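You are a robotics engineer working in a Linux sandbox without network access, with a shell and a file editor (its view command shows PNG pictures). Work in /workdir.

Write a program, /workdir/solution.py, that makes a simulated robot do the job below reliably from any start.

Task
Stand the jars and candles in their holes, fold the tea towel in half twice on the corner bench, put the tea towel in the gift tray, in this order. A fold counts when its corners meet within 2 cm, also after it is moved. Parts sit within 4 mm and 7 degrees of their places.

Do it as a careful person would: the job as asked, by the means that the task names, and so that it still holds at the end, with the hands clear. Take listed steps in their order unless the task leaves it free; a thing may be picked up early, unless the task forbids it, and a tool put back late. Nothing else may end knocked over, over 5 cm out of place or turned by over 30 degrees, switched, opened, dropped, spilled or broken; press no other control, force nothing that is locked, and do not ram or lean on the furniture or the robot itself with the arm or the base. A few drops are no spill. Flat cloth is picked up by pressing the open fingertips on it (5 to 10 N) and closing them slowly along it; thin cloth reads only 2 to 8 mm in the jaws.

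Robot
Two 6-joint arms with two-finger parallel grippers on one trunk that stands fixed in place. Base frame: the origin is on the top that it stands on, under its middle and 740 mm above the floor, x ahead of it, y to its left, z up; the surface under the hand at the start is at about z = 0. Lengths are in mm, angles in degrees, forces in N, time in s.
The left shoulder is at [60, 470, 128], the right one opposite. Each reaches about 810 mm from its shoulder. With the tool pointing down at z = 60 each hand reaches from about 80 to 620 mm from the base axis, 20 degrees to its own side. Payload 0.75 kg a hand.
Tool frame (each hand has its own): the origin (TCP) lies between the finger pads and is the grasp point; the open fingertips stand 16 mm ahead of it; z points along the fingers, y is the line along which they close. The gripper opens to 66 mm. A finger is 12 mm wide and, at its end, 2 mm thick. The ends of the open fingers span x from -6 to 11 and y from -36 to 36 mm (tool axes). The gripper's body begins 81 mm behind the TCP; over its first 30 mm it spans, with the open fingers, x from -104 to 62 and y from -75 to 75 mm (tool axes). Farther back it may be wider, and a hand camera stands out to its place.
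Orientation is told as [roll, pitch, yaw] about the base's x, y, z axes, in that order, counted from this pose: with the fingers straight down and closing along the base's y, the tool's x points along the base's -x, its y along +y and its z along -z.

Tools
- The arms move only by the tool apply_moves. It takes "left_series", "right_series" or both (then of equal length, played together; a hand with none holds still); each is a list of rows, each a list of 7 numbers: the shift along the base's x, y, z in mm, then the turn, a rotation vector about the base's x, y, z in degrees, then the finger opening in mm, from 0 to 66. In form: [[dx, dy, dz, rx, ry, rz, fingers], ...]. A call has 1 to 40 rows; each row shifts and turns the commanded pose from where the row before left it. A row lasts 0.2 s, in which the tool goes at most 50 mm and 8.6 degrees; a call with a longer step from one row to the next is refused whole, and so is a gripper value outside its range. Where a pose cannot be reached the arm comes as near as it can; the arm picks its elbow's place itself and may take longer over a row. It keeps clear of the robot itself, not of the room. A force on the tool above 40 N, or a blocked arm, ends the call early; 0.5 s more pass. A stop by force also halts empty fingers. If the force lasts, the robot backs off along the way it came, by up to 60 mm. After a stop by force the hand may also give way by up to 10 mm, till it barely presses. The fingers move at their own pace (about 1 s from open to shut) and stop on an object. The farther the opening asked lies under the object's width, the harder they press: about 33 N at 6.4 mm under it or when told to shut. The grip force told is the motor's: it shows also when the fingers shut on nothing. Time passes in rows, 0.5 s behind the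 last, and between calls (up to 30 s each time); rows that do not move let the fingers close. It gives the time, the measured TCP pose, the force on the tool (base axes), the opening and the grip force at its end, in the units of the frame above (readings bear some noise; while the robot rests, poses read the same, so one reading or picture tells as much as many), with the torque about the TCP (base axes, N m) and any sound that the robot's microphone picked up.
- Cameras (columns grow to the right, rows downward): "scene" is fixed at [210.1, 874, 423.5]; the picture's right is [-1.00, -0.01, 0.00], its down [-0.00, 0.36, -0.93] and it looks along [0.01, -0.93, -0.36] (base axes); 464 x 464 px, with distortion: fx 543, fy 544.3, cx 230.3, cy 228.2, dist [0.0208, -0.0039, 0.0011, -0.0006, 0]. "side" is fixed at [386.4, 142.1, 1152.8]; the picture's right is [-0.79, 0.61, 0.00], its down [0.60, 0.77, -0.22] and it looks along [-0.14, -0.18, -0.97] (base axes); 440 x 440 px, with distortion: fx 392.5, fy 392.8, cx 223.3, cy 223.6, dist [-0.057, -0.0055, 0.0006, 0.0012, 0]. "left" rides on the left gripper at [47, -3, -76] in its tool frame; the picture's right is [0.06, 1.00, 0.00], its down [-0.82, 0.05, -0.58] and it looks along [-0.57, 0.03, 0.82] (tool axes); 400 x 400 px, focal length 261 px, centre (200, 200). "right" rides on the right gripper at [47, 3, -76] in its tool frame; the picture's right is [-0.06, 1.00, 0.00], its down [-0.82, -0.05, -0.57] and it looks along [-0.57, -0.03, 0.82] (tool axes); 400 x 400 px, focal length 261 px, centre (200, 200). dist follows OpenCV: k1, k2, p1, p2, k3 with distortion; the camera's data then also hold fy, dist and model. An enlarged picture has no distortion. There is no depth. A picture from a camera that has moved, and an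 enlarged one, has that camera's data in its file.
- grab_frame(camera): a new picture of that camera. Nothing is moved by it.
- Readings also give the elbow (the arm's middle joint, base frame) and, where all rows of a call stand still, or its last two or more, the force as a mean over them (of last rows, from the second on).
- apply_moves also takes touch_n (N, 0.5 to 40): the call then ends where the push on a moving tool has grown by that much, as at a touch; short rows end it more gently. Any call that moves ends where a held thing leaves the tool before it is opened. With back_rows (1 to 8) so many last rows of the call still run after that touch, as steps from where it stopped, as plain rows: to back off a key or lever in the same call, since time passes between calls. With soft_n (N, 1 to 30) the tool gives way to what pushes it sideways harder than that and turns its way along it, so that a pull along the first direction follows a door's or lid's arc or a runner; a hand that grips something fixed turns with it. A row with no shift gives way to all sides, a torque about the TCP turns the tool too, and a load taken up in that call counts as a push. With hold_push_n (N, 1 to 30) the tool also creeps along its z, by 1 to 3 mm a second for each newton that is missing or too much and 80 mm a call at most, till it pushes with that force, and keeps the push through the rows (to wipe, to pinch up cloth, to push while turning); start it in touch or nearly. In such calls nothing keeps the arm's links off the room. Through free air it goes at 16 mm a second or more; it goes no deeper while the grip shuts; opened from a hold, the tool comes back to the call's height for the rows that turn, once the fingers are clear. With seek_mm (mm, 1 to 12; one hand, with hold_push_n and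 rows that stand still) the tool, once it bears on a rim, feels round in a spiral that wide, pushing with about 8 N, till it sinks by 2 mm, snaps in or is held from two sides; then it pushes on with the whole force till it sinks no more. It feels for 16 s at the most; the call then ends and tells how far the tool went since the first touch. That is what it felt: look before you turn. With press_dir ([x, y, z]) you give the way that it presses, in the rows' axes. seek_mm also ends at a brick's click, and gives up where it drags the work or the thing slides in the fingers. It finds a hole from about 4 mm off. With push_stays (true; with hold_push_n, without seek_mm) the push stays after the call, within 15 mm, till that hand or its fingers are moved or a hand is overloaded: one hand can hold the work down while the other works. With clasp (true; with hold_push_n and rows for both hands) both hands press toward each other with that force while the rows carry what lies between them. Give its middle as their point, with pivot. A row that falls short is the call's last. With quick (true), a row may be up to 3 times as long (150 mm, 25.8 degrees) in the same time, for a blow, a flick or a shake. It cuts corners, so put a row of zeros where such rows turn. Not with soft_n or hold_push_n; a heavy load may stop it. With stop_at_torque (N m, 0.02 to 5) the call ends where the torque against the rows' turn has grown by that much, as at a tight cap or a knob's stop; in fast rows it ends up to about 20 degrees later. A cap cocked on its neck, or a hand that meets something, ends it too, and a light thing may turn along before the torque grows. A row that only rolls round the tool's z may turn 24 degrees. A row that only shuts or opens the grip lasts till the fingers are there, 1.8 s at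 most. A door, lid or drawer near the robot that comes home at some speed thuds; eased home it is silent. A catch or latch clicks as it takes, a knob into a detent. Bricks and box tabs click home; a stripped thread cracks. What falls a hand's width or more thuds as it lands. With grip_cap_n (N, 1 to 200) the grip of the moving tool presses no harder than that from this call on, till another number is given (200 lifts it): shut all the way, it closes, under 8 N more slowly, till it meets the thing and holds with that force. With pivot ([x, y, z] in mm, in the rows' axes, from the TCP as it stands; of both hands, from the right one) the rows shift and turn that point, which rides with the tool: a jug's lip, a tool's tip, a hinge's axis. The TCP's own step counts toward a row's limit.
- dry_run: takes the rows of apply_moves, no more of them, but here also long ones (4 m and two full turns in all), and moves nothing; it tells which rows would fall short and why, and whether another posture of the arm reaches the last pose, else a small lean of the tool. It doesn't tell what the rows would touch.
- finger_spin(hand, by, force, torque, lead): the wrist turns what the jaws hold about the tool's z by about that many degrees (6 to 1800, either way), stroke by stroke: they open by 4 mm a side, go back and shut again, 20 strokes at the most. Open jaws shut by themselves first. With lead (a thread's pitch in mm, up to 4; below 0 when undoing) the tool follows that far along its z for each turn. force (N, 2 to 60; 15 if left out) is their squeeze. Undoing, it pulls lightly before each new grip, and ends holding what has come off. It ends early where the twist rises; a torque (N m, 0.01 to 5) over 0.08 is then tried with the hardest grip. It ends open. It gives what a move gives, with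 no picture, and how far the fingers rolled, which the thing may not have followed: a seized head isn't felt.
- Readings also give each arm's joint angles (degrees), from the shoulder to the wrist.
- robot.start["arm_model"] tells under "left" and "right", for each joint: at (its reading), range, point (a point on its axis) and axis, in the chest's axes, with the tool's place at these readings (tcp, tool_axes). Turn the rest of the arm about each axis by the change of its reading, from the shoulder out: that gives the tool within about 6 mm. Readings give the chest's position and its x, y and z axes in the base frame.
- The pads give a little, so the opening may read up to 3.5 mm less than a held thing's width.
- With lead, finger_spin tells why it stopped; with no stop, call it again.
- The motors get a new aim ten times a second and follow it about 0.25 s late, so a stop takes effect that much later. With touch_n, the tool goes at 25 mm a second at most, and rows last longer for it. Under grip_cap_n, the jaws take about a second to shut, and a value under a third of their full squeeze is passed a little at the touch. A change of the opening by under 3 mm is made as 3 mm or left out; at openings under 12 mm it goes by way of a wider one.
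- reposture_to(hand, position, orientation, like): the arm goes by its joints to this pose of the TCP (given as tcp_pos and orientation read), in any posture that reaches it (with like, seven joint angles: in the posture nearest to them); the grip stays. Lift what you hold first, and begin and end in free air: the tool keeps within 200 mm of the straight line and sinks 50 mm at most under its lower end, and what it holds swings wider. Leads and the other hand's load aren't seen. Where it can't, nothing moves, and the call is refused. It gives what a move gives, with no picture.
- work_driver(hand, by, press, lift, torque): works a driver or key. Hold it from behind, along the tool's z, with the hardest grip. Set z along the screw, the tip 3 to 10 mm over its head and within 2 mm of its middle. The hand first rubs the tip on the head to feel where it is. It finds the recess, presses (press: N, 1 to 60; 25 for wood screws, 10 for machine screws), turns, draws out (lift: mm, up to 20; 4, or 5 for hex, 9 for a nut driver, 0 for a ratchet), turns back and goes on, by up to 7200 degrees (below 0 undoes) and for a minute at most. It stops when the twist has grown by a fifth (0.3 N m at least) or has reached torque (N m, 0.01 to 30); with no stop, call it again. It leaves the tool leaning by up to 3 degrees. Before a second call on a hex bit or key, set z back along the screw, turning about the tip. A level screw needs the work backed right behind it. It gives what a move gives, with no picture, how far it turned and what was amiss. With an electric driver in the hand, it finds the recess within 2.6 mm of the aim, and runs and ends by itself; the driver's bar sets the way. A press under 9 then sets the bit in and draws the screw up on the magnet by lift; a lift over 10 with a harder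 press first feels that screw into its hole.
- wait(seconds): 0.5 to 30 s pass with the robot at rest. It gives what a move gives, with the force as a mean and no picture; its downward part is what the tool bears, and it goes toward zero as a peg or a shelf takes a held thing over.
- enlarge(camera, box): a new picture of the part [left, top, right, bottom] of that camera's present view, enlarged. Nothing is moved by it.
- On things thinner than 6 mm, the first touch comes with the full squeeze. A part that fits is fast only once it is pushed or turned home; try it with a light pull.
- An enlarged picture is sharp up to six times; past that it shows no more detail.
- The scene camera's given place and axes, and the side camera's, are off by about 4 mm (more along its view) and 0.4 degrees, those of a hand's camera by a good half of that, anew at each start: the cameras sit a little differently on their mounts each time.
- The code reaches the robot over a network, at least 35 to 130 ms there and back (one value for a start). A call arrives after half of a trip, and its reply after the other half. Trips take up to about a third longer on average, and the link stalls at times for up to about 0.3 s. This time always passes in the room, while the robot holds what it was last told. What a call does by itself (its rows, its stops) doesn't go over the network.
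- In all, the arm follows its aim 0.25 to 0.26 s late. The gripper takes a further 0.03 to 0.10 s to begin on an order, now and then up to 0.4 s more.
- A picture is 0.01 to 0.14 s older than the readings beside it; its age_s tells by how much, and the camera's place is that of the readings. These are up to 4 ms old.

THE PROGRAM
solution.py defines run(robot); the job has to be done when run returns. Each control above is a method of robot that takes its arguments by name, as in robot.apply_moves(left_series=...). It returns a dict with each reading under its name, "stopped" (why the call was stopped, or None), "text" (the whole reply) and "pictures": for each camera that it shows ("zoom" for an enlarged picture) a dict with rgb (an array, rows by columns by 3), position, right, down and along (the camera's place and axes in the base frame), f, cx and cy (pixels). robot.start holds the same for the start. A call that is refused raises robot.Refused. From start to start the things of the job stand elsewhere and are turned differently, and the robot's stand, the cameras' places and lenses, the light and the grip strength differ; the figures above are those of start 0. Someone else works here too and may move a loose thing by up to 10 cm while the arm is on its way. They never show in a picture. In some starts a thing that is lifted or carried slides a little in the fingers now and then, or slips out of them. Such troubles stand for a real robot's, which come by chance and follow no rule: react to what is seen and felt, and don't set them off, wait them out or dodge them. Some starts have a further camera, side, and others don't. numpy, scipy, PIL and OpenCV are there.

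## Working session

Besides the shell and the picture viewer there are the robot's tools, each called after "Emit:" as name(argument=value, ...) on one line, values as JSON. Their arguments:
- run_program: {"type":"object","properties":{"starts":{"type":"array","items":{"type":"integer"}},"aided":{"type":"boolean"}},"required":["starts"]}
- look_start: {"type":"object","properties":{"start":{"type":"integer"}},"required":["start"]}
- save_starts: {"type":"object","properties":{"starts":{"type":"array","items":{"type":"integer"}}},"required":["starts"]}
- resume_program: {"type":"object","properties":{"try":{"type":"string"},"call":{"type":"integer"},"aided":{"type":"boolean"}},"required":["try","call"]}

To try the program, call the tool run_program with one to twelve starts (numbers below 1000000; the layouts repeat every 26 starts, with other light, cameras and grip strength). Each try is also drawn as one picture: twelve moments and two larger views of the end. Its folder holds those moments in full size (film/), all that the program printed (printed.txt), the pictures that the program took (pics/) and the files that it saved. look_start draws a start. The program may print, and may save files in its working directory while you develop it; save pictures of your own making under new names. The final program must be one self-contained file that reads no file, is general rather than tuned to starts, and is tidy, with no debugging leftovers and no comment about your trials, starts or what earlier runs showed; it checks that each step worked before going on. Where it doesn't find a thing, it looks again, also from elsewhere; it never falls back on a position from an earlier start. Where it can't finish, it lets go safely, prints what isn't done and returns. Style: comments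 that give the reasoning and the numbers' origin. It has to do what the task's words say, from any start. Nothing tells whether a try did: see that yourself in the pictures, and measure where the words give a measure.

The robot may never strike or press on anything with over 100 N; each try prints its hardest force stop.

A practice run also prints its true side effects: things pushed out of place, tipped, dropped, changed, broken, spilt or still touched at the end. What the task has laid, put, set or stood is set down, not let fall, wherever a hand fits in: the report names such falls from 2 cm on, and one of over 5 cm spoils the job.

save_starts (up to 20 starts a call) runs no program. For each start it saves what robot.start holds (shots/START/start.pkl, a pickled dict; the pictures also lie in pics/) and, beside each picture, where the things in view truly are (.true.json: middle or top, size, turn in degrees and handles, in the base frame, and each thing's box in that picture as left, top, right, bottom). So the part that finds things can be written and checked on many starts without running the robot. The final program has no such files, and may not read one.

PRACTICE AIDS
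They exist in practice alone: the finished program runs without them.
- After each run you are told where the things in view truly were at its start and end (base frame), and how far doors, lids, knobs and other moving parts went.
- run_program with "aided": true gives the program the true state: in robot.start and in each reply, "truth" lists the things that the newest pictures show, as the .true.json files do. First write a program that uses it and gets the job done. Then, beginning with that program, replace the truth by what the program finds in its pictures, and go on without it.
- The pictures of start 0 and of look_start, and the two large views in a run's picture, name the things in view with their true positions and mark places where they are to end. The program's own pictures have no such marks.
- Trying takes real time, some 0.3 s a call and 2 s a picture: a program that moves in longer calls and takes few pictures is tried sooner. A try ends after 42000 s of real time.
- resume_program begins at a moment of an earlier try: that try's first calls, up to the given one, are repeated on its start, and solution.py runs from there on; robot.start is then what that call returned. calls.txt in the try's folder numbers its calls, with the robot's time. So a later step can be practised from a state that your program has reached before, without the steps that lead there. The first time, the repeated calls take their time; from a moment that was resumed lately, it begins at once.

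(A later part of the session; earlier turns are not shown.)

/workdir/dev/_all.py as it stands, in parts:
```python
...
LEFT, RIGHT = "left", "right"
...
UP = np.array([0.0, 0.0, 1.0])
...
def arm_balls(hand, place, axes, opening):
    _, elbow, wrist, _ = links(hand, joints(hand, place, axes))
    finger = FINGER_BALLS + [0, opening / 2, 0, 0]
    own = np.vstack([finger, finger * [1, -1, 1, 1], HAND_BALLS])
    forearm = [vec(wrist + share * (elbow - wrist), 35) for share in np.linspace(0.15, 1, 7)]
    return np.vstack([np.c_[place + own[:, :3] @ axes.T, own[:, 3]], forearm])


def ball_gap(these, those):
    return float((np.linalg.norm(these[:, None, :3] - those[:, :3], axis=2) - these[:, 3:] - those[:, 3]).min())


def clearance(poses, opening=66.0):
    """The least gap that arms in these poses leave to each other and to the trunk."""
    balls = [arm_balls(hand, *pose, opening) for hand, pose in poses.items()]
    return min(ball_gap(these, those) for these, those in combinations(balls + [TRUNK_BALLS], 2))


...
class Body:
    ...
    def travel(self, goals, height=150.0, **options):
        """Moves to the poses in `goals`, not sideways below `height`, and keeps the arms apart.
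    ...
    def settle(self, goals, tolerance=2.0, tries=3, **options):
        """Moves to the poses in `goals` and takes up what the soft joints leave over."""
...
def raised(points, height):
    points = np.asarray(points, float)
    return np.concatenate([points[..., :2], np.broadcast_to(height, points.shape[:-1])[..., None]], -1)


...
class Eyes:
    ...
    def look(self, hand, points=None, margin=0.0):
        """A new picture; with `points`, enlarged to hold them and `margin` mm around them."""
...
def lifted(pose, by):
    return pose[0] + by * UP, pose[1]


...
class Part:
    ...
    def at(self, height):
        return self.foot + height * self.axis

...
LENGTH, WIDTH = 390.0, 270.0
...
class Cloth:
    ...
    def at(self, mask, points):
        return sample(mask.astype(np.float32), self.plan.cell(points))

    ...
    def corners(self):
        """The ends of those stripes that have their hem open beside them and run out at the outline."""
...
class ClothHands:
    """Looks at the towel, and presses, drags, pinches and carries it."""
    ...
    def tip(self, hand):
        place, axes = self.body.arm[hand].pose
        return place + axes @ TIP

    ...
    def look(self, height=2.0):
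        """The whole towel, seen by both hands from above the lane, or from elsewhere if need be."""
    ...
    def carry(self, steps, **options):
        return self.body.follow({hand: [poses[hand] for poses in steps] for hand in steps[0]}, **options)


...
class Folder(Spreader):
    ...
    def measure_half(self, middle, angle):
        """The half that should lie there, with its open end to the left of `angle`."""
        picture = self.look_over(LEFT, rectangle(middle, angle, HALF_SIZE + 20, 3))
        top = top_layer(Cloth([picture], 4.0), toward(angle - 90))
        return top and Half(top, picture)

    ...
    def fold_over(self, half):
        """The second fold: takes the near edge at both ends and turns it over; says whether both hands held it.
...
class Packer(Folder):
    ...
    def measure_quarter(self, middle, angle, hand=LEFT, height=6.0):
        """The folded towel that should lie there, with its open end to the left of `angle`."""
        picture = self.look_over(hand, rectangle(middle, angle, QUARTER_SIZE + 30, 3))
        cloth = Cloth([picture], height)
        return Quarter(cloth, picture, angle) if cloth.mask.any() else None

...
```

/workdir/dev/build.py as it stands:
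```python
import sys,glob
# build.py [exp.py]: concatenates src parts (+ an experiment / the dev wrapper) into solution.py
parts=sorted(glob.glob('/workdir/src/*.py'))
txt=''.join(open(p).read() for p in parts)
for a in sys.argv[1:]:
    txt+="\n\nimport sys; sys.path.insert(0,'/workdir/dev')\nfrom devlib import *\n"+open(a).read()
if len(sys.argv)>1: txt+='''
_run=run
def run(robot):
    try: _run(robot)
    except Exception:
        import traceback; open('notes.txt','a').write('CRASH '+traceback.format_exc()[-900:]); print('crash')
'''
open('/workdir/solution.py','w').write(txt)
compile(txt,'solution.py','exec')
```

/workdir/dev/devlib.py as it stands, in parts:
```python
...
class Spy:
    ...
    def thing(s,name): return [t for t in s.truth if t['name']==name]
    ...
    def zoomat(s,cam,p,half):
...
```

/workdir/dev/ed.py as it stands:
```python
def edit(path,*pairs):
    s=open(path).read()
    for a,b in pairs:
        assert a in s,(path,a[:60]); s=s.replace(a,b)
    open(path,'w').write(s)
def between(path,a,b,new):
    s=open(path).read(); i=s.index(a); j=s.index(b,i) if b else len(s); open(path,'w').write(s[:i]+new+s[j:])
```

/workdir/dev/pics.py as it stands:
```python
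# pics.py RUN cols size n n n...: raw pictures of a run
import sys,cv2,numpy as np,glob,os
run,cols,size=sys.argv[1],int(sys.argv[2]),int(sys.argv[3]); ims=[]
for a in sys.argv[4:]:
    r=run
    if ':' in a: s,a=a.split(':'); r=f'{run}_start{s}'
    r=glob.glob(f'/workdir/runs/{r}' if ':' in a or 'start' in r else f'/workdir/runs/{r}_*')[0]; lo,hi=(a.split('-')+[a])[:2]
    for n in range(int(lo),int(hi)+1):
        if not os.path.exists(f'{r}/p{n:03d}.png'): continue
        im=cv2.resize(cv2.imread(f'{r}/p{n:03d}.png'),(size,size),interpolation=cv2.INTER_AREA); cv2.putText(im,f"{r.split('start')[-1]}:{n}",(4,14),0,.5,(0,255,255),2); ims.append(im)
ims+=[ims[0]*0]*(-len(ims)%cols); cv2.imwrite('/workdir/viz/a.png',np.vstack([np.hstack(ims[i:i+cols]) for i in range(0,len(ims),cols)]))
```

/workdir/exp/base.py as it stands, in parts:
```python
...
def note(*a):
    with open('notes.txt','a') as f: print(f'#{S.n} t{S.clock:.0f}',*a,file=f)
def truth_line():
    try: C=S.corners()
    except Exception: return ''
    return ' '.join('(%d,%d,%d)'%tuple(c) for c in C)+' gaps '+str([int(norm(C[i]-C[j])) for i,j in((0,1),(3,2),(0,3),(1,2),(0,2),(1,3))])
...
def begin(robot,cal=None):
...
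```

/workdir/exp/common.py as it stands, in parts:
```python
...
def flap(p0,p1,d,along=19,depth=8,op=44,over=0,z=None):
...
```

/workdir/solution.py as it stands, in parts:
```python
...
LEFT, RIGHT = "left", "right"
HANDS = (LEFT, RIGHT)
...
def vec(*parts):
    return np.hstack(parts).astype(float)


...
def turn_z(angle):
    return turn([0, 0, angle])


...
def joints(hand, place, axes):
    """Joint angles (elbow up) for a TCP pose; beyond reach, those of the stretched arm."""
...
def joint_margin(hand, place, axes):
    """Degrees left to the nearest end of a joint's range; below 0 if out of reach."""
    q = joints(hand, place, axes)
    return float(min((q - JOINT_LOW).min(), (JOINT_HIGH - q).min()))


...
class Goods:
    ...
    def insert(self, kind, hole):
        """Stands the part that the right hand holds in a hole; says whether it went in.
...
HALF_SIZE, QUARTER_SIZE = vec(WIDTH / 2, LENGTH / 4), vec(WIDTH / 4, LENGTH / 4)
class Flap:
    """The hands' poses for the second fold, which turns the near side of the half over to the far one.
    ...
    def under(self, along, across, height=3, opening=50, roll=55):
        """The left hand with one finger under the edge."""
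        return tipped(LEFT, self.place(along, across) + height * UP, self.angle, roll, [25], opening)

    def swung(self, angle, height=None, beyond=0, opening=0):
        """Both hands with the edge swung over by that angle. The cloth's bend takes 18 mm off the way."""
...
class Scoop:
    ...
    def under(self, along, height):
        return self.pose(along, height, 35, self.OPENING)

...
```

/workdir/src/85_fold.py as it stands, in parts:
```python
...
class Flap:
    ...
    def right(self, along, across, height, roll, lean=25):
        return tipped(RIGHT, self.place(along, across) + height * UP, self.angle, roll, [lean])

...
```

```bash
cd /workdir && cat src/85_fold.py src/88_stow.py src/72_stack_sight.py
```

```text
# ---------------------------------------------------------------- folding

# Half the size of the towel after one fold and after two: across the stripes, and along them.
HALF_SIZE, QUARTER_SIZE = vec(WIDTH / 2, LENGTH / 4), vec(WIDTH / 4, LENGTH / 4)


class Flap:
    """The hands' poses for the second fold, which turns the near side of the half over to the far one.

    `place` tells where the cloth lies that is so far along from the crease and across from the near
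    edge; `angle` points across. The fingers are rolled toward the cloth that hangs from them."""

    # How far along, and how deep, each hand holds the edge.
    GRIPS = {LEFT: (165, 28), RIGHT: (9, 20)}

    def __init__(self, place, angle):
        self.place, self.angle = place, angle

    def right(self, along, across, height, roll, lean=25):
        return tipped(RIGHT, self.place(along, across) + height * UP, self.angle, roll, [lean])

    def under(self, along, across, height=3, opening=50, roll=55):
        """The left hand with one finger under the edge."""
        return tipped(LEFT, self.place(along, across) + height * UP, self.angle, roll, [25], opening)

    def swung(self, angle, height=None, beyond=0, opening=0):
        """Both hands with the edge swung over by that angle. The cloth's bend takes 18 mm off the way."""
        poses = {}
        for hand, first_roll, last_lean in ((LEFT, 45, 30), (RIGHT, 10, 35)):
            along, depth = self.GRIPS[hand]
            start, end = self.place(along, depth), self.place(along, WIDTH - depth)
            out, up, _ = toward(angle)
            place = start + (1 - out) / 2 * (end - start) + (beyond - 18 * angle / 180) * toward(self.angle)
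            poses[hand] = tipped(hand, place + (height or 10 + 0.4 * up * norm(end - start)) * UP, self.angle,
                                 np.interp(angle, (0, 90, 180), (first_roll, 0, -32)),
                                 np.interp(angle, (0, 180), (25, last_lean)) + np.arange(0, 19, 2), opening)
        return poses

    def key_steps(self):
        return [{RIGHT: self.right(9, 2, 2, 2, 15)}, {RIGHT: self.right(17, 26, 38, -15, 30), LEFT: self.under(52, -15)},
                {LEFT: self.under(165, 28)}, self.swung(90), self.swung(180, 11), self.swung(180, 12, 35, 20)]


class Folder(Spreader):
    """Folds the flat towel twice."""

    def fold_across(self, layer):
        """The first fold: hangs the towel from its middle line and lays it down toward the robot.

        The near half comes to lie below."""
        u = LENGTH / 2 + 1
        edges = {hand: layer.at(u, SIDE[hand] * WIDTH / 2) for hand in HANDS}
        poses = self.take_up({hand: self.edge_grips(edges[hand], -SIDE[hand] * layer.v) for hand in HANDS}, again=0)
        if not poses:
            return None
        spans = {hand: (0, self.held_span(hand, poses[hand], edges[hand])) for hand in HANDS}
        start = (layer.at(u, 0) - self.lane_middle) @ toward(self.lane_angle)
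        pose = lambda place, roll=0: self.facing_poses(place, self.lane_angle, spans, roll)
        # The hems first trail along the bench, so that no corner tucks under. The fingers end tipped
        # toward the cloth, so that the ridge in them is laid flat too.
        laying = lambda middle: [pose(middle + along * toward(self.lane_angle) + height * UP, roll) for along, height, roll in (
            (180, 215, 0), (178, 186, 0), (135, 169, 0), (95, 156, 0), (62, 136, 0), (30, 108, 0), (-15, 62, 0),
            (-50, 30, 20), (-80, 14, 45), (-103, 36, 45))]
        middles = [self.in_lane(along, across) for along in range(-95, 46, 10) for across in range(-24, 25, 6)]
        costs = self.site.crowding(middles, self.lane_angle + 90, HALF_SIZE + [6, 10]) + [
            0.01 * norm(middle - self.in_lane(-25, 0)) for middle in middles]
        middle = cheapest(middles, costs, lambda middle: self.site.lack(laying(middle)[-3:], 24))
        steps = laying(middle)
        self.carry([pose(self.in_lane(start, 0, 150)), pose(self.in_lane(start, 0, 215)), steps[0]], speed=110, rest=4)
        self.carry(steps[1:-1], speed=100)
        self.body.fingers(HANDS, [24])
        self.carry([steps[-1], pose(middle - 103 * toward(self.lane_angle) + 100 * UP, 10)], speed=100)
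        return middle

    def measure_half(self, middle, angle):
        """The half that should lie there, with its open end to the left of `angle`."""
        picture = self.look_over(LEFT, rectangle(middle, angle, HALF_SIZE + 20, 3))
        top = top_layer(Cloth([picture], 4.0), toward(angle - 90))
        return top and Half(top, picture)

    def slide_to(self, half, start, goal, handles):
        """Presses both hands on the folded towel and draws it from one pose to another."""
        way = self.site.way_for(half, start, goal, handles)
        # The fingers part a little as they go, which keeps the cloth between them taut.
        return self.drag({hand: [middle + turn_z(angle) @ (handle + 5 * i / len(way) * unit(handle)) + 3 * UP
                                 for i, (middle, angle) in enumerate(way)] for hand, handle in handles.items()})

    def turn_half(self, half):
        """Turns the half so that a stripe faces the robot, at a place where the hands can fold it."""
        poses = [(vec(x, y, 0), angle) for x in range(270, 371, 10) for y in range(-20, 221, 10) for angle in range(-30, 31, 10)]
        costs = [self.site.crowding(middle, angle, HALF_SIZE + [0, 15]) + 0.03 * abs(angle) + 0.01 * norm(middle - [315, 70, 0])
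                 for middle, angle in poses]

        def lack(pose):
            place = lambda along, across: pose[0] + turn_z(pose[1]) @ vec(vec(across, along) - HALF_SIZE, 0)
            return self.site.lack(Flap(place, pose[1]).key_steps(), 40)

        goal = cheapest(poses, costs, lack)
        # At these corners the fingers pull most of the cloth after them, and push little ahead.
        handles = {hand: SIDE[hand] * vec(-100, 62, 0) for hand in HANDS}
        return goal if self.slide_to(HALF_SIZE, (half.middle, half.top.angle + 90), goal, handles) else None

    def nudge(self, anchor, out, stroke):
        """Pins the lower layer at `anchor` with one fingertip while the other draws the top layer toward it."""
        first, axis = 16 + stroke, np.cross(UP, out)
        # The pinning fingertip stays 2 mm lower, by the thickness of the top layer.
        tilt = lambda opening: np.degrees(2 / (opening + 2))
        ways = [(abs(lean), [tip_at(anchor - (first / 2 + 1) * out + 2 * UP, turn(tilt(first) * axis) @ tool_axes(heading(out) + side, lean))])
                for side in (90, -90) for lean in range(-30, 31, 10)]
        for hand in HANDS:
            paths, short = self.site.best_ways({hand: ways}, first)
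            if short < 4:
                self.touch_down({hand: paths[hand][0]}, first, 6)
                rows = [vec(2 * out, (tilt(opening) - tilt(opening + 4)) * axis, opening).tolist() for opening in range(first - 4, 15, -4)]
                self.body.apply({hand: rows + [[0] * 6 + [16]]}, hold_push_n=6)
                self.lift_off([hand])
                return

    def square_up(self, half):
        """Slides the top layer's corners onto those of the lower one; gives the half as it then lies."""
        for _ in range(7):
            top = half.top
            # Each entry: a gap, the place of the top layer's edge 30 mm from that corner, and the way out.
            gaps = [(half.side_gap[side], top.at(30, side * WIDTH / 2), side * top.v) for side in (1, -1)]
            gaps += [(half.end_gap[side], top.at(0, side * (WIDTH / 2 - 30)), -top.u) for side in (1, -1)]
            gap, edge, out = max(gaps, key=lambda entry: np.nan_to_num(entry[0]))
            if gap < 7:
                break
            self.nudge(edge + min(gap - 3, 16) * out, out, int(np.clip(4 * round((gap - 2) / 4), 4, 12)))
            half = self.measure_half(half.middle, top.angle + 90)
        return half

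    def fold_over(self, half):
        """The second fold: takes the near edge at both ends and turns it over; says whether both hands held it.

        The right hand sweeps the edge up at the crease, where the layers are one. That opens
        the way for a finger of the left hand, which runs along under both layers to the corner."""
        body, top = self.body, half.top
        crease = np.nan_to_num(half.crease[-1], nan=LENGTH / 2)
        flap = Flap(lambda along, across: top.at(crease - along, across - WIDTH / 2), top.angle + 90)
        self.touch_down({RIGHT: flap.right(9, 2, 2, 2.15, 15)}, 40, 6)
        openings = [*range(40, 11, -4), 0]
        if body.apply({RIGHT: [vec(top.v * (before - opening) / 2, 0, 0, 0, opening).tolist()
                               for before, opening in zip(openings, openings[1:])]}, hold_push_n=6):
            body.fingers([RIGHT], [0, 0])
        if self.empty([RIGHT]):
            self.let_go([RIGHT])
            return False
        self.carry([{RIGHT: flap.right(17, 26, 38, -15, 30)}], speed=80)
        body.travel({LEFT: flap.under(100, -25, 50)}, opening=50, height=100)
        self.carry([{LEFT: flap.under(52, -15, 14)}])
        body.settle({LEFT: flap.under(52, -15)}, speed=60)
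        self.carry([{LEFT: flap.under(52, 30)}], speed=60)
        self.carry([{LEFT: flap.under(110, 30), RIGHT: flap.right(9, 20, 20, 10)}], speed=60, rest=0)
        self.carry([{LEFT: flap.under(165, 28)}], speed=60)
        for opening, roll in ((40, 53), (30, 50), (20, 47), (12, 45), (0, 45)):
            self.carry([{LEFT: flap.under(165, 28, 5, opening, roll)}], opening=opening, rest=0)
        body.fingers([LEFT], [0, 0])
        if self.empty(HANDS):
            self.let_go(HANDS)
            return False
        self.carry([flap.swung(angle) for angle in range(15, 151, 15)], speed=100, rest=0)
        self.carry([flap.swung(165), flap.swung(180, 11)], speed=60)
        self.carry([flap.swung(180, 11, 0, 20)], opening=20)
        self.carry([flap.swung(180, 12, 35, 20), flap.swung(180, 70, 40, 20)], speed=50)
        return True


# ---------------------------------------------------------------- putting the towel in the tray

class Scoop:
    """The right hand's poses for taking the folded towel by its first crease, which encloses all layers.

    `edge` is the middle of that crease and `angle` points from there along the towel. `side` is
    the way the hand faces, which stays so till it lets go."""

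    DEPTH, OPENING = 30, 30
    HANG = LENGTH / 2 - DEPTH

    def __init__(self, edge, angle, side):
        self.edge, self.angle, self.side = edge, angle, side

    def pose(self, along, height, roll, opening=0):
        place = self.edge + along * toward(self.angle) + height * UP
        outward = np.sign(toward(self.angle - 90 * self.side) @ (place - SHOULDER[RIGHT]))
        return {RIGHT: tipped(RIGHT, place, self.angle, roll, outward * np.arange(0, 41, 5), opening, self.side)}

    def under(self, along, height):
        return self.pose(along, height, 35, self.OPENING)

    def lifting(self):
        """Up and over the towel, so that it is hardly dragged."""
        return [self.pose(self.DEPTH + share * self.HANG, height * self.HANG, roll)
                for share, height, roll in ((0.1, 0.2, 30), (0.3, 0.6, 30), (0.3, 0.95, 30), (0.1, 1.5, 25))]

    def laying(self):
        """Down till the open end trails, and back to lay the crease at `edge`."""
        return [self.pose(self.DEPTH + share * self.HANG, TRAY_FLOOR + height * self.HANG, roll) for share, height, roll in (
            (1.0, 1.55, 0), (1.0, 1.04, 0), (0.75, 0.92, 0), (0.5, 0.75, 10), (0.3, 0.52, 20), (0.12, 0.25, 30), (0, 0.08, 30))]

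    def leaving(self):
        return [self.pose(self.DEPTH - 12, 32, 30), self.pose(self.DEPTH - 35, 90, 20)]


class Packer(Folder):
    """Carries the folded towel into the tray's bay."""

    def measure_quarter(self, middle, angle, hand=LEFT, height=6.0):
        """The folded towel that should lie there, with its open end to the left of `angle`."""
        picture = self.look_over(hand, rectangle(middle, angle, QUARTER_SIZE + 30, 3))
        cloth = Cloth([picture], height)
        return Quarter(cloth, picture, angle) if cloth.mask.any() else None

    def bay_scoop(self, side):
        """The better of the two ways round in which the towel fits the bay, and how far it falls short."""
        tray = self.eyes.tray
        scoops = [Scoop(tray.to_base(BAY_MIDDLE, 0) - LENGTH / 4 * toward(angle), angle, side)
                  for angle in (tray.pose[2], tray.pose[2] + 180)]
        return min(((scoop, self.site.lack(scoop.laying() + scoop.leaving(), 10)) for scoop in scoops), key=lambda entry: entry[1])

    def anchor_ways(self, middle, angle):
        """Ways for the left hand to hold the open end down."""
        place = middle + turn_z(angle) @ vec(-20, 50, 7)
        return [(0.2 * lean, [tip_at(place, tool_axes(yaw, lean))]) for yaw in range(-120, 1, 30) for lean in (20, 35)]

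    def take_quarter(self, quarter):
        """Slides a finger under the crease and grips all layers; gives the scoop, or None."""
        def scoop_at(middle, angle, side):
            return Scoop(middle - LENGTH / 4 * toward(angle + 90), angle + 90, side)

        def lack(choice):
            scoop = scoop_at(*choice)
            return self.site.lack([scoop.under(-15, 0), scoop.under(30, 4), *scoop.lifting()], 30) + in_bay[choice[2]]

        in_bay = {side: self.bay_scoop(side)[1] for side in (1, -1)}
        choices = [(quarter.middle + [x, y, 0], quarter.angle + turned, side) for x in range(-160, 41, 20)
                   for y in range(-60, 101, 20) for turned in (-30, -15, 0, 15, 30) for side in (1, -1)]
        costs = [0.5 * self.site.crowding(middle, angle, QUARTER_SIZE) + 3 * (moved > 0) + 0.02 * moved
                 for middle, angle, _ in choices for moved in [norm(middle - quarter.middle) + 2 * abs(angle - quarter.angle)]]
        middle, angle, side = cheapest(choices, costs, lack)
        if norm(middle - quarter.middle) + abs(angle - quarter.angle) > 0:
            self.slide_to(QUARTER_SIZE, (quarter.middle, quarter.angle), (middle, angle),
                          {hand: vec(0, 72 * SIDE[hand], 0) for hand in HANDS})
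            quarter = self.measure_quarter(middle, angle)
        body, scoop = self.body, Scoop(quarter.crease, quarter.angle + 90, side)
        inside = scoop.under(scoop.DEPTH, 4)[RIGHT]
        paths, _ = self.site.best_ways({LEFT: self.anchor_ways(quarter.middle, quarter.angle), RIGHT: [(0, [inside])]}, 10)
        self.touch_down({LEFT: paths[LEFT][0]}, 0, 4)
        pressing = dict(hold_push_n=3, press_dir=[0, 0, -1])
        body.travel(scoop.under(-15, 50), opening=scoop.OPENING, height=100)
        self.carry([scoop.under(-15, 12)], speed=100)
        self.carry([scoop.under(-15, -1)], speed=40, bearing=True)
        body.fingers([RIGHT], [scoop.OPENING] * 2, **pressing)
        body.shift({RIGHT: (15 + scoop.DEPTH) * toward(scoop.angle)}, rows=8, **pressing)
        self.carry([{RIGHT: inside}], speed=60, rest=0, bearing=True)
        # The jaws shut about the lower finger.
        down = -np.sign(inside[1][2, 1]) * inside[1][:, 1]
        body.apply({RIGHT: [vec(down * scoop.OPENING / 6, 0, 0, 0, scoop.OPENING * left / 3).tolist() for left in (2, 1, 0)]
                    + [[0] * 7] * 2}, bearing=True)
        self.lift_off([LEFT], 60)
        body.park([LEFT])
        return scoop

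    def lay_in_bay(self, scoop):
        body, bay = self.body, self.bay_scoop(scoop.side)[0]
        self.carry(scoop.lifting(), speed=100)
        steps = bay.laying()
        body.travel(steps[0], speed=140, rest=4)
        self.carry(steps[1:], speed=90)
        body.fingers([RIGHT], [24])
        self.carry(bay.leaving(), speed=60)
        return bay


# ---------------------------------------------------------------- measuring the folded towel

def cloth_end(picture, starts, way):
    """How far toward `way` the cloth goes on from `starts`, which lie on white; layers below count too.

    The end is the outermost step down from white, in blue, in which bench, board and tray are all
    darker than the towel by a fifth or more. Shade is no such step, as it comes on slowly."""
    steps = np.arange(0, 56, 0.5)
    pixels = picture.lens.pixels(raised(starts[:, None] + steps[:, None] * way, 2.0))
    ends = []
    for blue in sample(blur(picture.rgb[..., 2], 0.7), pixels):
        white = np.percentile(blue[:12], 75)
        inner, outer = blue[:-8], ndimage.maximum_filter1d(blue, 7)[8:]
        falls = np.flatnonzero((inner > 0.85 * white) & (outer < 0.88 * inner))
        if len(falls):
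            last = max(falls[-1] - 3, 0)
            ends.append(steps[last + np.convolve(blue[last:last + 12], [-1, -1, 0, 1, 1], "valid").argmax() + 2])
    return float(np.median(ends)) if len(ends) > len(starts) / 2 else np.nan


class Half:
    """The towel folded once: its top layer, counted from the open end, and what shows of the one below.

    For each side (the sign of v), `end_gap` and `side_gap` tell how far the lower layer stands out
    at that corner, and `crease` at which u the fold lies."""

    def __init__(self, top, picture):
        self.top, self.end_gap, self.side_gap, self.crease = top, {}, {}, {}
        for side in (1, -1):
            # These lines run on white, to either side of the stripe.
            vs = side * vec(np.arange(95, 108, 2), 124, 126, 128)
            self.end_gap[side] = cloth_end(picture, top.at(12, vs), -top.u) - 12
            self.crease[side] = cloth_end(picture, top.at(175, vs), top.u) + 175
            self.side_gap[side] = cloth_end(picture, top.at(np.arange(10, 50, 3), side * 125), side * top.v) + 125 - WIDTH / 2
        self.middle = top.at(LENGTH / 4, 0)


class Quarter:
    """The towel folded twice, as the rectangle round its outline; its open end lies to the left of `angle`."""

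    def __init__(self, cloth, picture, near_angle):
        middle, size, angle = cv2.minAreaRect(cloth.rim[:, :2].astype(np.float32))
        quarters = round((near_angle - angle) / 90)
        self.middle, self.angle = vec(middle, 0), angle + 90 * quarters
        self.width, self.length = size[::-1] if quarters % 2 else size
        self.fill = cloth.mask.sum() / (self.width * self.length)
        inward = toward(self.angle + 90)
        self.crease = self.middle - cloth.reach(self.middle, -inward) * inward
```

```bash
cd /workdir && cat > dev/t74.py <<'EOF'
import sys; sys.path.insert(0,'/workdir')
from solution import *
def flap_at(m,a): return Flap(lambda along,across: m+turn_z(a)@vec(vec(across,along)-HALF_SIZE,0),a)
for m,a in (((315,70),0),((300,60),-12),((300,20),-12),((330,100),10),((290,0),0),((340,120),-20)):
    f=flap_at(vec(m,0),a); print(m,a)
    for h in HANDS:
        steps=[f.under(52,-15),f.under(165,28),f.under(165,28,5,0,45)] if h==LEFT else []
        steps+=[f.swung(x)[h] for x in range(15,181,15)]
        q=np.array([joints(h,*p) for p in steps]); print('  ',h[0],'bend',q[:,4].round().astype(int).tolist(),'q3',q[:,3].round().astype(int).tolist(),'marg',int(min(joint_margin(h,*p) for p in steps)))
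EOF
python3 dev/t74.py
```

```text
(315, 70) 0
   l bend [52, 49, 39, 30, 22, 21, 27, 37, 47, 54, 60, 66, 71, 75, 78] q3 [-86, -103, -100, -85, -61, -24, 4, 19, 27, 31, 34, 36, 38, 40, 42] marg 9
   r bend [27, 31, 35, 39, 43, 46, 53, 59, 65, 70, 74, 77] q3 [1, 6, 11, 16, 20, 24, 29, 34, 38, 41, 44, 48] marg 14
(300, 60) -12
   l bend [46, 44, 34, 18, 11, 19, 31, 42, 53, 61, 68, 74, 79, 84, 88] q3 [-101, -126, -125, -106, -48, 5, 20, 26, 30, 31, 33, 34, 35, 37, 39] marg -1
   r bend [31, 32, 34, 36, 37, 38, 42, 46, 50, 54, 57, 59] q3 [-17, -11, -5, 1, 7, 14, 24, 33, 40, 45, 50, 55] marg 18
(300, 20) -12
   l bend [45, 43, 32, 19, 13, 19, 30, 42, 53, 61, 68, 75, 80, 86, 90] q3 [-97, -121, -119, -98, -49, -1, 16, 24, 28, 30, 32, 34, 36, 38, 40] marg 1
   r bend [27, 29, 31, 33, 35, 37, 41, 46, 50, 54, 58, 60] q3 [-18, -11, -4, 3, 10, 17, 27, 35, 42, 47, 51, 55] marg 15
(330, 100) 10
   l bend [57, 54, 45, 37, 30, 26, 28, 34, 42, 49, 55, 60, 64, 68, 71] q3 [-79, -90, -88, -77, -61, -36, -8, 13, 25, 31, 35, 38, 40, 42, 45] marg 13
   r bend [31, 36, 42, 47, 52, 57, 66, 74, 83, 87, 83, 80] q3 [15, 17, 20, 22, 24, 26, 30, 33, 36, 42, 52, 61] marg 0
(290, 0) 0
   l bend [55, 51, 42, 34, 28, 26, 29, 36, 45, 51, 57, 63, 68, 72, 75] q3 [-78, -92, -87, -75, -56, -31, -6, 12, 23, 28, 33, 36, 39, 42, 44] marg 14
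   r bend [22, 27, 31, 36, 40, 43, 50, 56, 61, 66, 69, 72] q3 [0, 7, 13, 18, 23, 27, 33, 37, 40, 43, 46, 49] marg 10
(340, 120) -20
   l bend [43, 43, 31, 15, 16, 29, 42, 53, 63, 71, 78, 85, 92, 97, 102] q3 [-132, -178, 174, 129, 59, 40, 34, 32, 31, 30, 30, 31, 31, 33, 34] marg -33
   r bend [42, 43, 43, 43, 43, 43, 44, 46, 48, 50, 52, 54] q3 [-18, -14, -10, -5, 0, 5, 16, 25, 34, 42, 48, 55] marg 24
```

```bash
cd /workdir && cat > exp/n2.py <<'EOF'
def run(robot):
    begin(robot,'093')
    e.look(LEFT)
    C=S.corners(); note(truth_line())
    half=t.measure_half(raised(S.thing('tea towel')[0]['centre'],0),0)
    _c=ClothHands.carry; k=[0]
    def c(self,*a,**kw):
        r=_c(self,*a,**kw); k[0]+=1
        if k[0] in (1,2,3,4,5,10):
            p=half.top.at(130,-110)+20*UP
            S.zoomat('scene',p,130); note('step',k[0],'pic',S.np,L.opening,R.opening,t.tip(LEFT).round(),t.tip(RIGHT).round())
        return r
    ClothHands.carry=c
    note(t.fold_over(half))
    t.measure_quarter(half.top.at(LENGTH/4,WIDTH/4),half.top.angle+90)
EOF
python3 dev/build.py exp/base.py exp/n2.py
```

```text
(no output)
```

Emit:
resume_program(try="093_start7", call=411, aided=true)

```text
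start 7: the program ran to its end; ended at 730 s after 35 calls; force stops 0; side effects: none; picture: runs/096_start7/film.png
truly, at the start (base frame, mm): gift tray middle [410.0, -368.0, 12.0], turned -85.0 degrees; jam jar middle [321.0, 388.0, 33.0], turned -86.0 degrees; jam jar middle [395.0, 393.0, 33.0], turned -86.0 degrees; jam jar middle [456.0, 390.0, 33.0], turned 130.0 degrees; beeswax candle middle [326.0, 320.0, 41.0], turned -86.0 degrees; beeswax candle middle [392.0, 311.0, 41.0], turned -76.0 degrees; beeswax candle middle [473.0, 330.0, 41.0], turned -86.0 degrees; tea towel middle [447.0, 113.0, 21.0], its own corners [[483.0, 220.0, 1.0], [398.0, 104.0, 1.0], [431.0, -8.0, 1.0], [537.0, 188.0, 2.0]], 19% lying open; corner bench top [350.0, 28.0, 0.0], turned -90.0 degrees; gift tray top [353.0, -373.0, 6.0], turned -85.0 degrees; plywood goods board middle [397.0, 361.0, 5.0], turned -86.0 degrees; green t-shirt middle [428.0, 560.0, 35.0], its own corners (two of the hem, then the upper outer ends) [[331.0, 539.0, 2.0], [421.0, 525.0, 1.0], [500.0, 489.0, 1.0], [394.0, 658.0, 1.0]], the middle of its top edge [526.0, 599.0, 8.0], 22% lying open
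truly, at the end (base frame, mm): gift tray middle [410.0, -368.0, 12.0], turned -85.0 degrees; jam jar middle [532.0, -356.0, 33.0], turned 147.0 degrees; jam jar middle [525.0, -282.0, 33.0], turned 148.0 degrees; jam jar middle [539.0, -432.0, 33.0], turned -16.0 degrees; beeswax candle middle [479.0, -437.0, 41.0], turned 168.0 degrees; beeswax candle middle [472.0, -362.0, 41.0], turned 169.0 degrees; beeswax candle middle [465.0, -288.0, 41.0], turned 157.0 degrees; tea towel middle [382.0, 45.0, 8.0], its own corners [[336.0, 56.0, 5.0], [447.0, 128.0, 5.0], [456.0, 141.0, 3.0], [446.0, 143.0, 3.0]], 26% lying open; corner bench top [350.0, 28.0, 0.0], turned -90.0 degrees; gift tray top [353.0, -373.0, 6.0], turned -85.0 degrees; plywood goods board middle [397.0, 361.0, 5.0], turned -86.0 degrees
```

```bash
cd /workdir && cat runs/096_start7/notes.txt; python3 dev/pics.py 096 4 460 7:2-9
```

```text
#1 t684 (195,163,1) (209,165,1) (472,142,3) (462,144,3) gaps [14, 10, 267, 264, 277, 253]
#3 t686 HALF [2] Half(325,51,0)a-92 e2/3 s10/0 c196/196 (195,163,1) (209,165,1) (472,142,3) (462,144,3) gaps [14, 10, 267, 264, 277, 253]
#12 t699 step 1 pic 4 65.9 2.2 [295. 330. 267.] [215. -19.  33.]
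#15 t705 step 2 pic 5 49.8 2.2 [191.  17.  35.] [215. -20.  33.]
#18 t708 step 3 pic 6 49.8 2.2 [233.  12.  24.] [215. -20.  33.]
#20 t709 step 4 pic 7 49.8 2.2 [240.  69.  24.] [211. -26.  19.]
#22 t711 step 5 pic 8 49.8 2.2 [237. 124.  24.] [211. -26.  20.]
#28 t717 step 10 pic 9 2.0 2.2 [225. 123.   9.] [211. -26.  20.]
#33 t726 True
#35 t730 QUARTER [10] ('(381,42,0)', -2, 139, 202, np.float64(0.95)) (336,56,5) (447,128,5) (456,141,3) (446,143,3) gaps [132, 10, 140, 15, 147, 15]
```

View /workdir/viz/a.png

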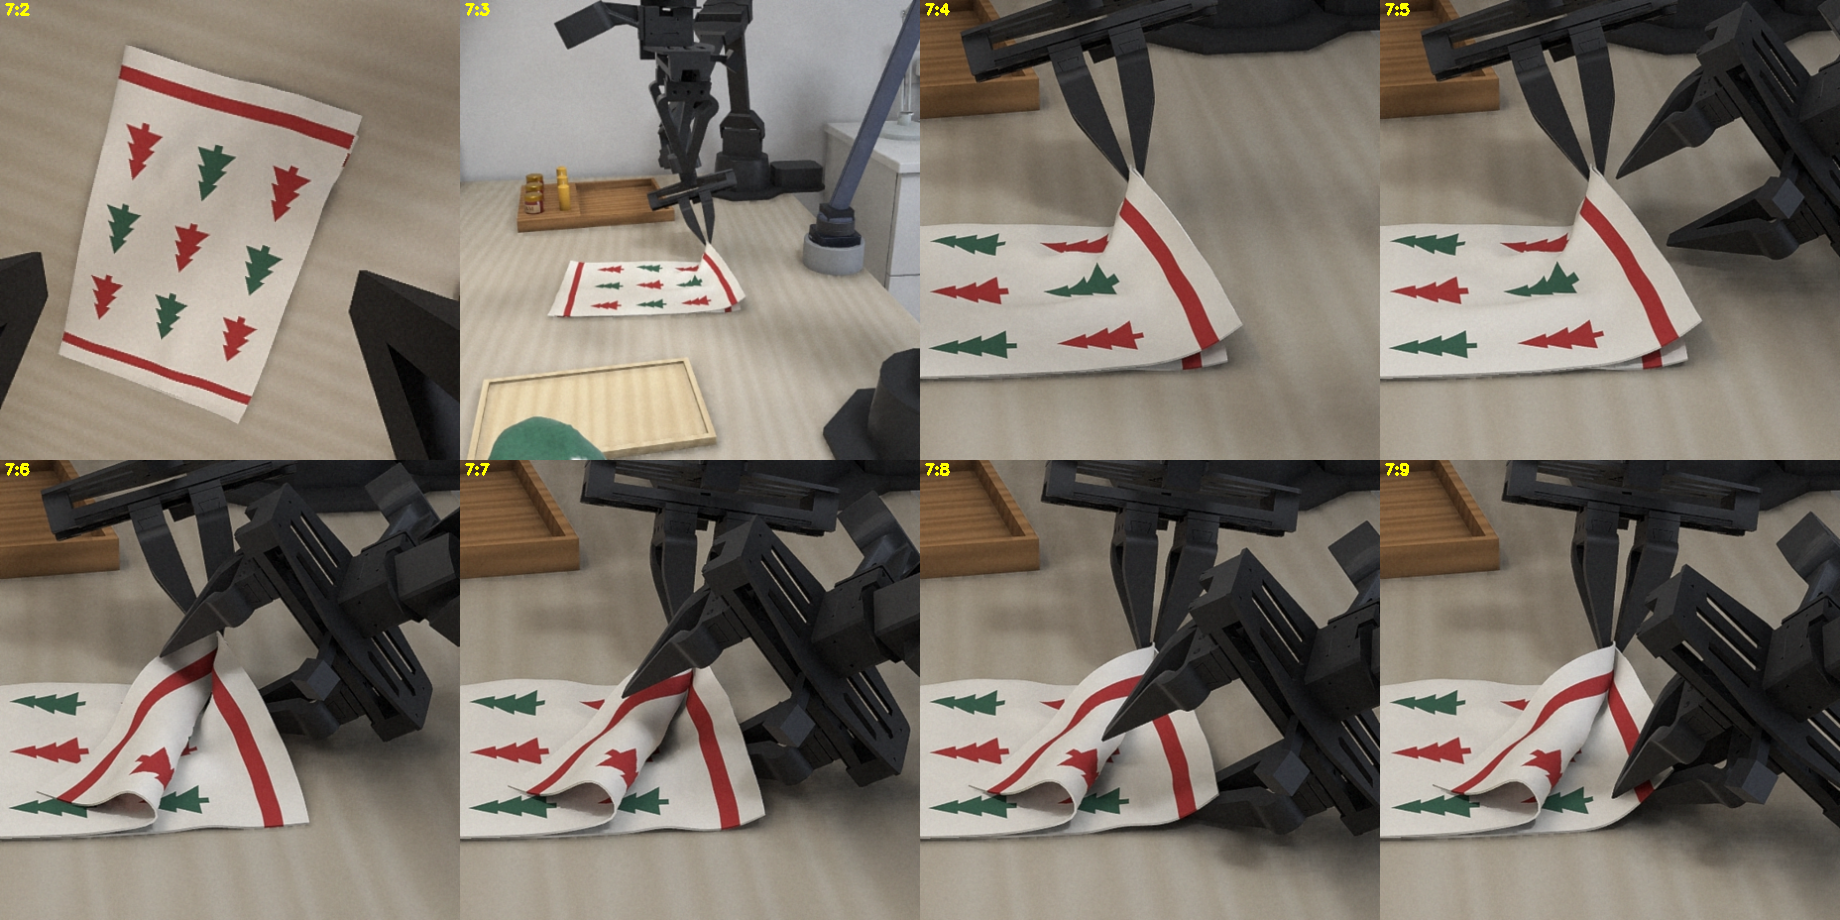

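```bash
cd /workdir && cat > /tmp/e1.py <<'EOF'
import sys; sys.path.insert(0,'dev')
from ed import *
P='src/85_fold.py'
edit(P,
('''        for hand, first_roll, last_lean in ((LEFT, 45, 30), (RIGHT, 10, 35)):''','''        # The left hand stands up early on the way, or its wrist would pass through the straight posture.
        for hand, first_roll, leans in ((LEFT, 45, (25, 12, 12, 30)), (RIGHT, 10, (25, 27, 29, 35))):'''),
("np.interp(angle, (0, 180), (25, last_lean))","np.interp(angle, (0, 30, 75, 180), leans)"),
('''    def key_steps(self):
        return [{RIGHT: self.right(9, 2, 2, 2, 15)}, {RIGHT: self.right(17, 26, 38, -15, 30), LEFT: self.under(52, -15)},
                {LEFT: self.under(165, 28)}, self.swung(90), self.swung(180, 11), self.swung(180, 12, 35, 20)]
''','''    def raised_edge(self):
        """The right hand holding the edge up, and the left one about to reach under it."""
        return {RIGHT: self.right(17, 24, 33, -15, 30), LEFT: self.under(64, -10, opening=66)}

    def key_steps(self):
        return [{RIGHT: self.right(9, 2, 2, 2, 15)}, self.raised_edge(), {LEFT: self.under(165, 28)},
                *map(self.swung, (15, 30, 45, 90)), self.swung(180, 11), self.swung(180, 12, 35, 20)]
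'''),
('''        self.carry([{RIGHT: flap.right(17, 26, 38, -15, 30)}], speed=80)
        body.travel({LEFT: flap.under(100, -25, 50)}, opening=50, height=100)
        self.carry([{LEFT: flap.under(52, -15, 14)}])
        body.settle({LEFT: flap.under(52, -15)}, speed=60)
        self.carry([{LEFT: flap.under(52, 30)}], speed=60)
        self.carry([{LEFT: flap.under(110, 30), RIGHT: flap.right(9, 20, 20, 10)}], speed=60, rest=0)
        self.carry([{LEFT: flap.under(165, 28)}], speed=60)
        for opening, roll in ((40, 53), (30, 50), (20, 47), (12, 45), (0, 45)):
''','''        poses = flap.raised_edge()
        self.carry([{RIGHT: poses[RIGHT]}], speed=80)
        # Wide open, the upper finger comes down well above the raised edge and beyond it.
        body.travel({LEFT: flap.under(100, -20, 50, 66)}, opening=66, height=100)
        self.carry([{LEFT: lifted(poses[LEFT], 14)}])
        body.settle({LEFT: poses[LEFT]}, speed=60)
        self.carry([{LEFT: flap.under(64, 30, opening=66)}], speed=60)
        self.carry([{LEFT: flap.under(110, 30, opening=66), RIGHT: flap.right(9, 20, 20, 10)}], speed=60, rest=0)
        self.carry([{LEFT: flap.under(165, 28, opening=66)}], speed=60)
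        for opening, roll in ((53, 55), (40, 53), (30, 50), (20, 47), (12, 45), (0, 45)):
'''))
EOF
python3 /tmp/e1.py; python3 dev/build.py; cat >> dev/t74.py <<'EOF'
    print('   clear',[int(clearance(f.swung(x),0)) for x in range(15,181,15)])
    def cl(pl,pr,o): return int(ball_gap(arm_balls(LEFT,*pl,o),arm_balls(RIGHT,*pr,2)))
    r=f.raised_edge(); print('   raised',cl(r[LEFT],r[RIGHT],66),cl(f.under(64,30,opening=66),r[RIGHT],66),cl(f.under(110,30,opening=66),f.right(9,20,20,10),66),'old',cl(f.under(52,-15),f.right(17,26,38,-15,30),50),cl(f.under(52,30),f.right(17,26,38,-15,30),50))
EOF
python3 dev/t74.py | grep -v "^   r b"
```

```text
(315, 70) 0
   l bend [52, 49, 39, 36, 40, 41, 45, 52, 57, 62, 66, 70, 73, 76, 78] q3 [-86, -103, -100, -69, -43, -26, -11, 1, 11, 18, 24, 29, 34, 38, 42] marg 18
   clear [38, 18, 10, 4, 1, 7, 15, 23, 32, 41, 51, 60]
   raised 33 17 28 old 26 20
(300, 60) -12
   l bend [46, 44, 34, 25, 31, 36, 43, 53, 61, 67, 72, 77, 82, 85, 88] q3 [-101, -126, -125, -81, -42, -20, -5, 5, 13, 19, 24, 28, 31, 35, 39] marg 11
   clear [16, 18, 10, 4, 1, 7, 15, 23, 32, 41, 51, 60]
   raised 33 17 28 old 26 20
(300, 20) -12
   l bend [45, 43, 32, 26, 33, 38, 45, 54, 62, 68, 74, 79, 84, 87, 90] q3 [-97, -121, -119, -76, -41, -21, -6, 4, 13, 18, 23, 28, 32, 36, 40] marg 14
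   clear [29, 18, 10, 4, 1, 7, 15, 23, 32, 41, 51, 60]
   raised 33 17 28 old 26 20
(330, 100) 10
   l bend [57, 54, 45, 43, 46, 45, 47, 51, 55, 58, 61, 64, 67, 69, 71] q3 [-79, -90, -88, -64, -43, -29, -15, -2, 10, 18, 25, 30, 35, 40, 45] marg 20
   clear [38, 18, 10, 4, 1, 7, 15, 23, 32, 53, 85, 111]
   raised 33 17 28 old 26 20
(290, 0) 0
   l bend [55, 51, 42, 41, 46, 47, 50, 55, 59, 62, 65, 68, 71, 73, 75] q3 [-78, -92, -87, -62, -41, -27, -13, -2, 9, 17, 23, 29, 34, 39, 44] marg 16
   clear [30, 18, 10, 4, 1, 7, 15, 23, 32, 41, 51, 60]
   raised 33 17 28 old 26 20
(340, 120) -20
   l bend [43, 43, 31, 17, 18, 31, 43, 55, 65, 73, 80, 87, 93, 98, 102] q3 [-132, -178, 174, 126, -20, 0, 7, 10, 15, 19, 22, 25, 28, 31, 34] marg -33
   clear [58, 18, 10, 4, 1, 7, 15, 23, 32, 41, 51, 60]
   raised 33 17 28 old 26 20
```

```bash
cd /workdir && sed -i 's/(25, 12, 12, 30)/(25, 14, 18, 30)/; s/(25, 27, 29, 35)/(25, 28, 32, 35)/' src/85_fold.py && python3 dev/build.py && python3 dev/t74.py | grep -v raised | sed 's/q3.*marg/marg/' | head -16; python3 dev/build.py exp/base.py exp/n2.py
```

```text
(315, 70) 0
   l bend [52, 49, 39, 35, 38, 37, 40, 45, 53, 58, 63, 68, 72, 75, 78] marg 18
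   r bend [26, 29, 33, 36, 40, 44, 51, 58, 64, 69, 73, 77] marg 14
   clear [40, 23, 20, 19, 22, 26, 31, 37, 43, 49, 54, 60]
(300, 60) -12
   l bend [46, 44, 34, 24, 28, 31, 39, 48, 57, 64, 70, 76, 81, 85, 88] marg 11
   r bend [30, 30, 31, 32, 33, 35, 40, 44, 49, 53, 57, 59] marg 17
   clear [16, 23, 20, 19, 22, 26, 31, 37, 43, 49, 54, 60]
(300, 20) -12
   l bend [45, 43, 32, 25, 31, 33, 40, 49, 58, 65, 71, 77, 82, 87, 90] marg 13
   r bend [26, 27, 29, 30, 31, 34, 39, 44, 49, 54, 57, 60] marg 14
   clear [29, 23, 20, 19, 22, 26, 31, 37, 43, 49, 54, 60]
(330, 100) 10
   l bend [57, 54, 45, 42, 44, 41, 41, 44, 50, 54, 58, 62, 66, 69, 71] marg 20
   r bend [31, 35, 40, 45, 50, 55, 64, 72, 82, 90, 82, 80] marg 0
   clear [40, 23, 20, 19, 22, 26, 31, 37, 43, 54, 88, 111]
```

Emit:
resume_program(try="093_start7", call=411, aided=true)

```text
start 7: the program ran to its end; ended at 731 s after 36 calls; force stops 0; side effects: none; picture: runs/097_start7/film.png
truly, at the start (base frame, mm): gift tray middle [410.0, -368.0, 12.0], turned -85.0 degrees; jam jar middle [321.0, 388.0, 33.0], turned -86.0 degrees; jam jar middle [395.0, 393.0, 33.0], turned -86.0 degrees; jam jar middle [456.0, 390.0, 33.0], turned 130.0 degrees; beeswax candle middle [326.0, 320.0, 41.0], turned -86.0 degrees; beeswax candle middle [392.0, 311.0, 41.0], turned -76.0 degrees; beeswax candle middle [473.0, 330.0, 41.0], turned -86.0 degrees; tea towel middle [447.0, 113.0, 21.0], its own corners [[483.0, 220.0, 1.0], [398.0, 104.0, 1.0], [431.0, -8.0, 1.0], [537.0, 188.0, 2.0]], 19% lying open; corner bench top [350.0, 28.0, 0.0], turned -90.0 degrees; gift tray top [353.0, -373.0, 6.0], turned -85.0 degrees; plywood goods board middle [397.0, 361.0, 5.0], turned -86.0 degrees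; green t-shirt middle [428.0, 560.0, 35.0], its own corners (two of the hem, then the upper outer ends) [[331.0, 539.0, 2.0], [421.0, 525.0, 1.0], [500.0, 489.0, 1.0], [394.0, 658.0, 1.0]], the middle of its top edge [526.0, 599.0, 8.0], 22% lying open
truly, at the end (base frame, mm): gift tray middle [410.0, -368.0, 12.0], turned -85.0 degrees; jam jar middle [532.0, -356.0, 33.0], turned 147.0 degrees; jam jar middle [525.0, -282.0, 33.0], turned 148.0 degrees; jam jar middle [539.0, -432.0, 33.0], turned -16.0 degrees; beeswax candle middle [479.0, -437.0, 41.0], turned 168.0 degrees; beeswax candle middle [472.0, -362.0, 41.0], turned 169.0 degrees; beeswax candle middle [465.0, -288.0, 41.0], turned 157.0 degrees; tea towel middle [384.0, 50.0, 5.0], its own corners [[465.0, 132.0, 1.0], [447.0, 137.0, 7.0], [456.0, 139.0, 3.0], [446.0, 140.0, 3.0]], 27% lying open; corner bench top [350.0, 28.0, 0.0], turned -90.0 degrees; gift tray top [353.0, -373.0, 6.0], turned -85.0 degrees; plywood goods board middle [397.0, 361.0, 5.0], turned -86.0 degrees
```

Emit:
resume_program(try="093_start15", call=378, aided=true)

```text
start 15: the program ran to its end; ended at 670 s after 36 calls; force stops 0; side effects: none; picture: runs/098_start15/film.png
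truly, at the start (base frame, mm): gift tray middle [385.0, -463.0, 12.0], turned -112.0 degrees; jam jar middle [306.0, 294.0, 33.0], turned -90.0 degrees; jam jar middle [388.0, 305.0, 33.0], turned 83.0 degrees; jam jar middle [420.0, 224.0, 33.0], turned 87.0 degrees; beeswax candle middle [482.0, 265.0, 41.0], turned -106.0 degrees; beeswax candle middle [368.0, 247.0, 41.0], turned 40.0 degrees; beeswax candle middle [466.0, 350.0, 35.0], turned -143.0 degrees; tea towel middle [417.0, -98.0, 22.0], its own corners [[440.0, 14.0, 2.0], [373.0, -111.0, 1.0], [432.0, -214.0, 1.0], [514.0, -32.0, 1.0]], 22% lying open; corner bench top [350.0, -72.0, 0.0], turned -90.0 degrees; gift tray top [332.0, -441.0, 6.0], turned -112.0 degrees; plywood goods board middle [380.0, 262.0, 5.0], turned -90.0 degrees; green t-shirt middle [429.0, 460.0, 35.0], its own corners (two of the hem, then the upper outer ends) [[331.0, 438.0, 2.0], [421.0, 425.0, 1.0], [500.0, 389.0, 1.0], [394.0, 558.0, 1.0]], the middle of its top edge [526.0, 499.0, 8.0], 22% lying open
truly, at the end (base frame, mm): gift tray middle [385.0, -462.0, 12.0], turned -112.0 degrees; jam jar middle [526.0, -440.0, 33.0], turned 158.0 degrees; jam jar middle [469.0, -579.0, 33.0], turned -106.0 degrees; jam jar middle [498.0, -509.0, 33.0], turned 1.0 degrees; beeswax candle middle [443.0, -486.0, 41.0], turned 130.0 degrees; beeswax candle middle [414.0, -556.0, 41.0], turned -88.0 degrees; beeswax candle middle [471.0, -417.0, 41.0], turned 73.0 degrees; tea towel middle [427.0, 26.0, 4.0], its own corners [[515.0, 90.0, 5.0], [502.0, 100.0, 9.0], [522.0, 92.0, 1.0], [516.0, 99.0, 1.0]], 26% lying open; corner bench top [350.0, -72.0, 0.0], turned -90.0 degrees; gift tray top [332.0, -441.0, 6.0], turned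 -112.0 degrees; plywood goods board middle [380.0, 262.0, 5.0], turned -90.0 degrees
```

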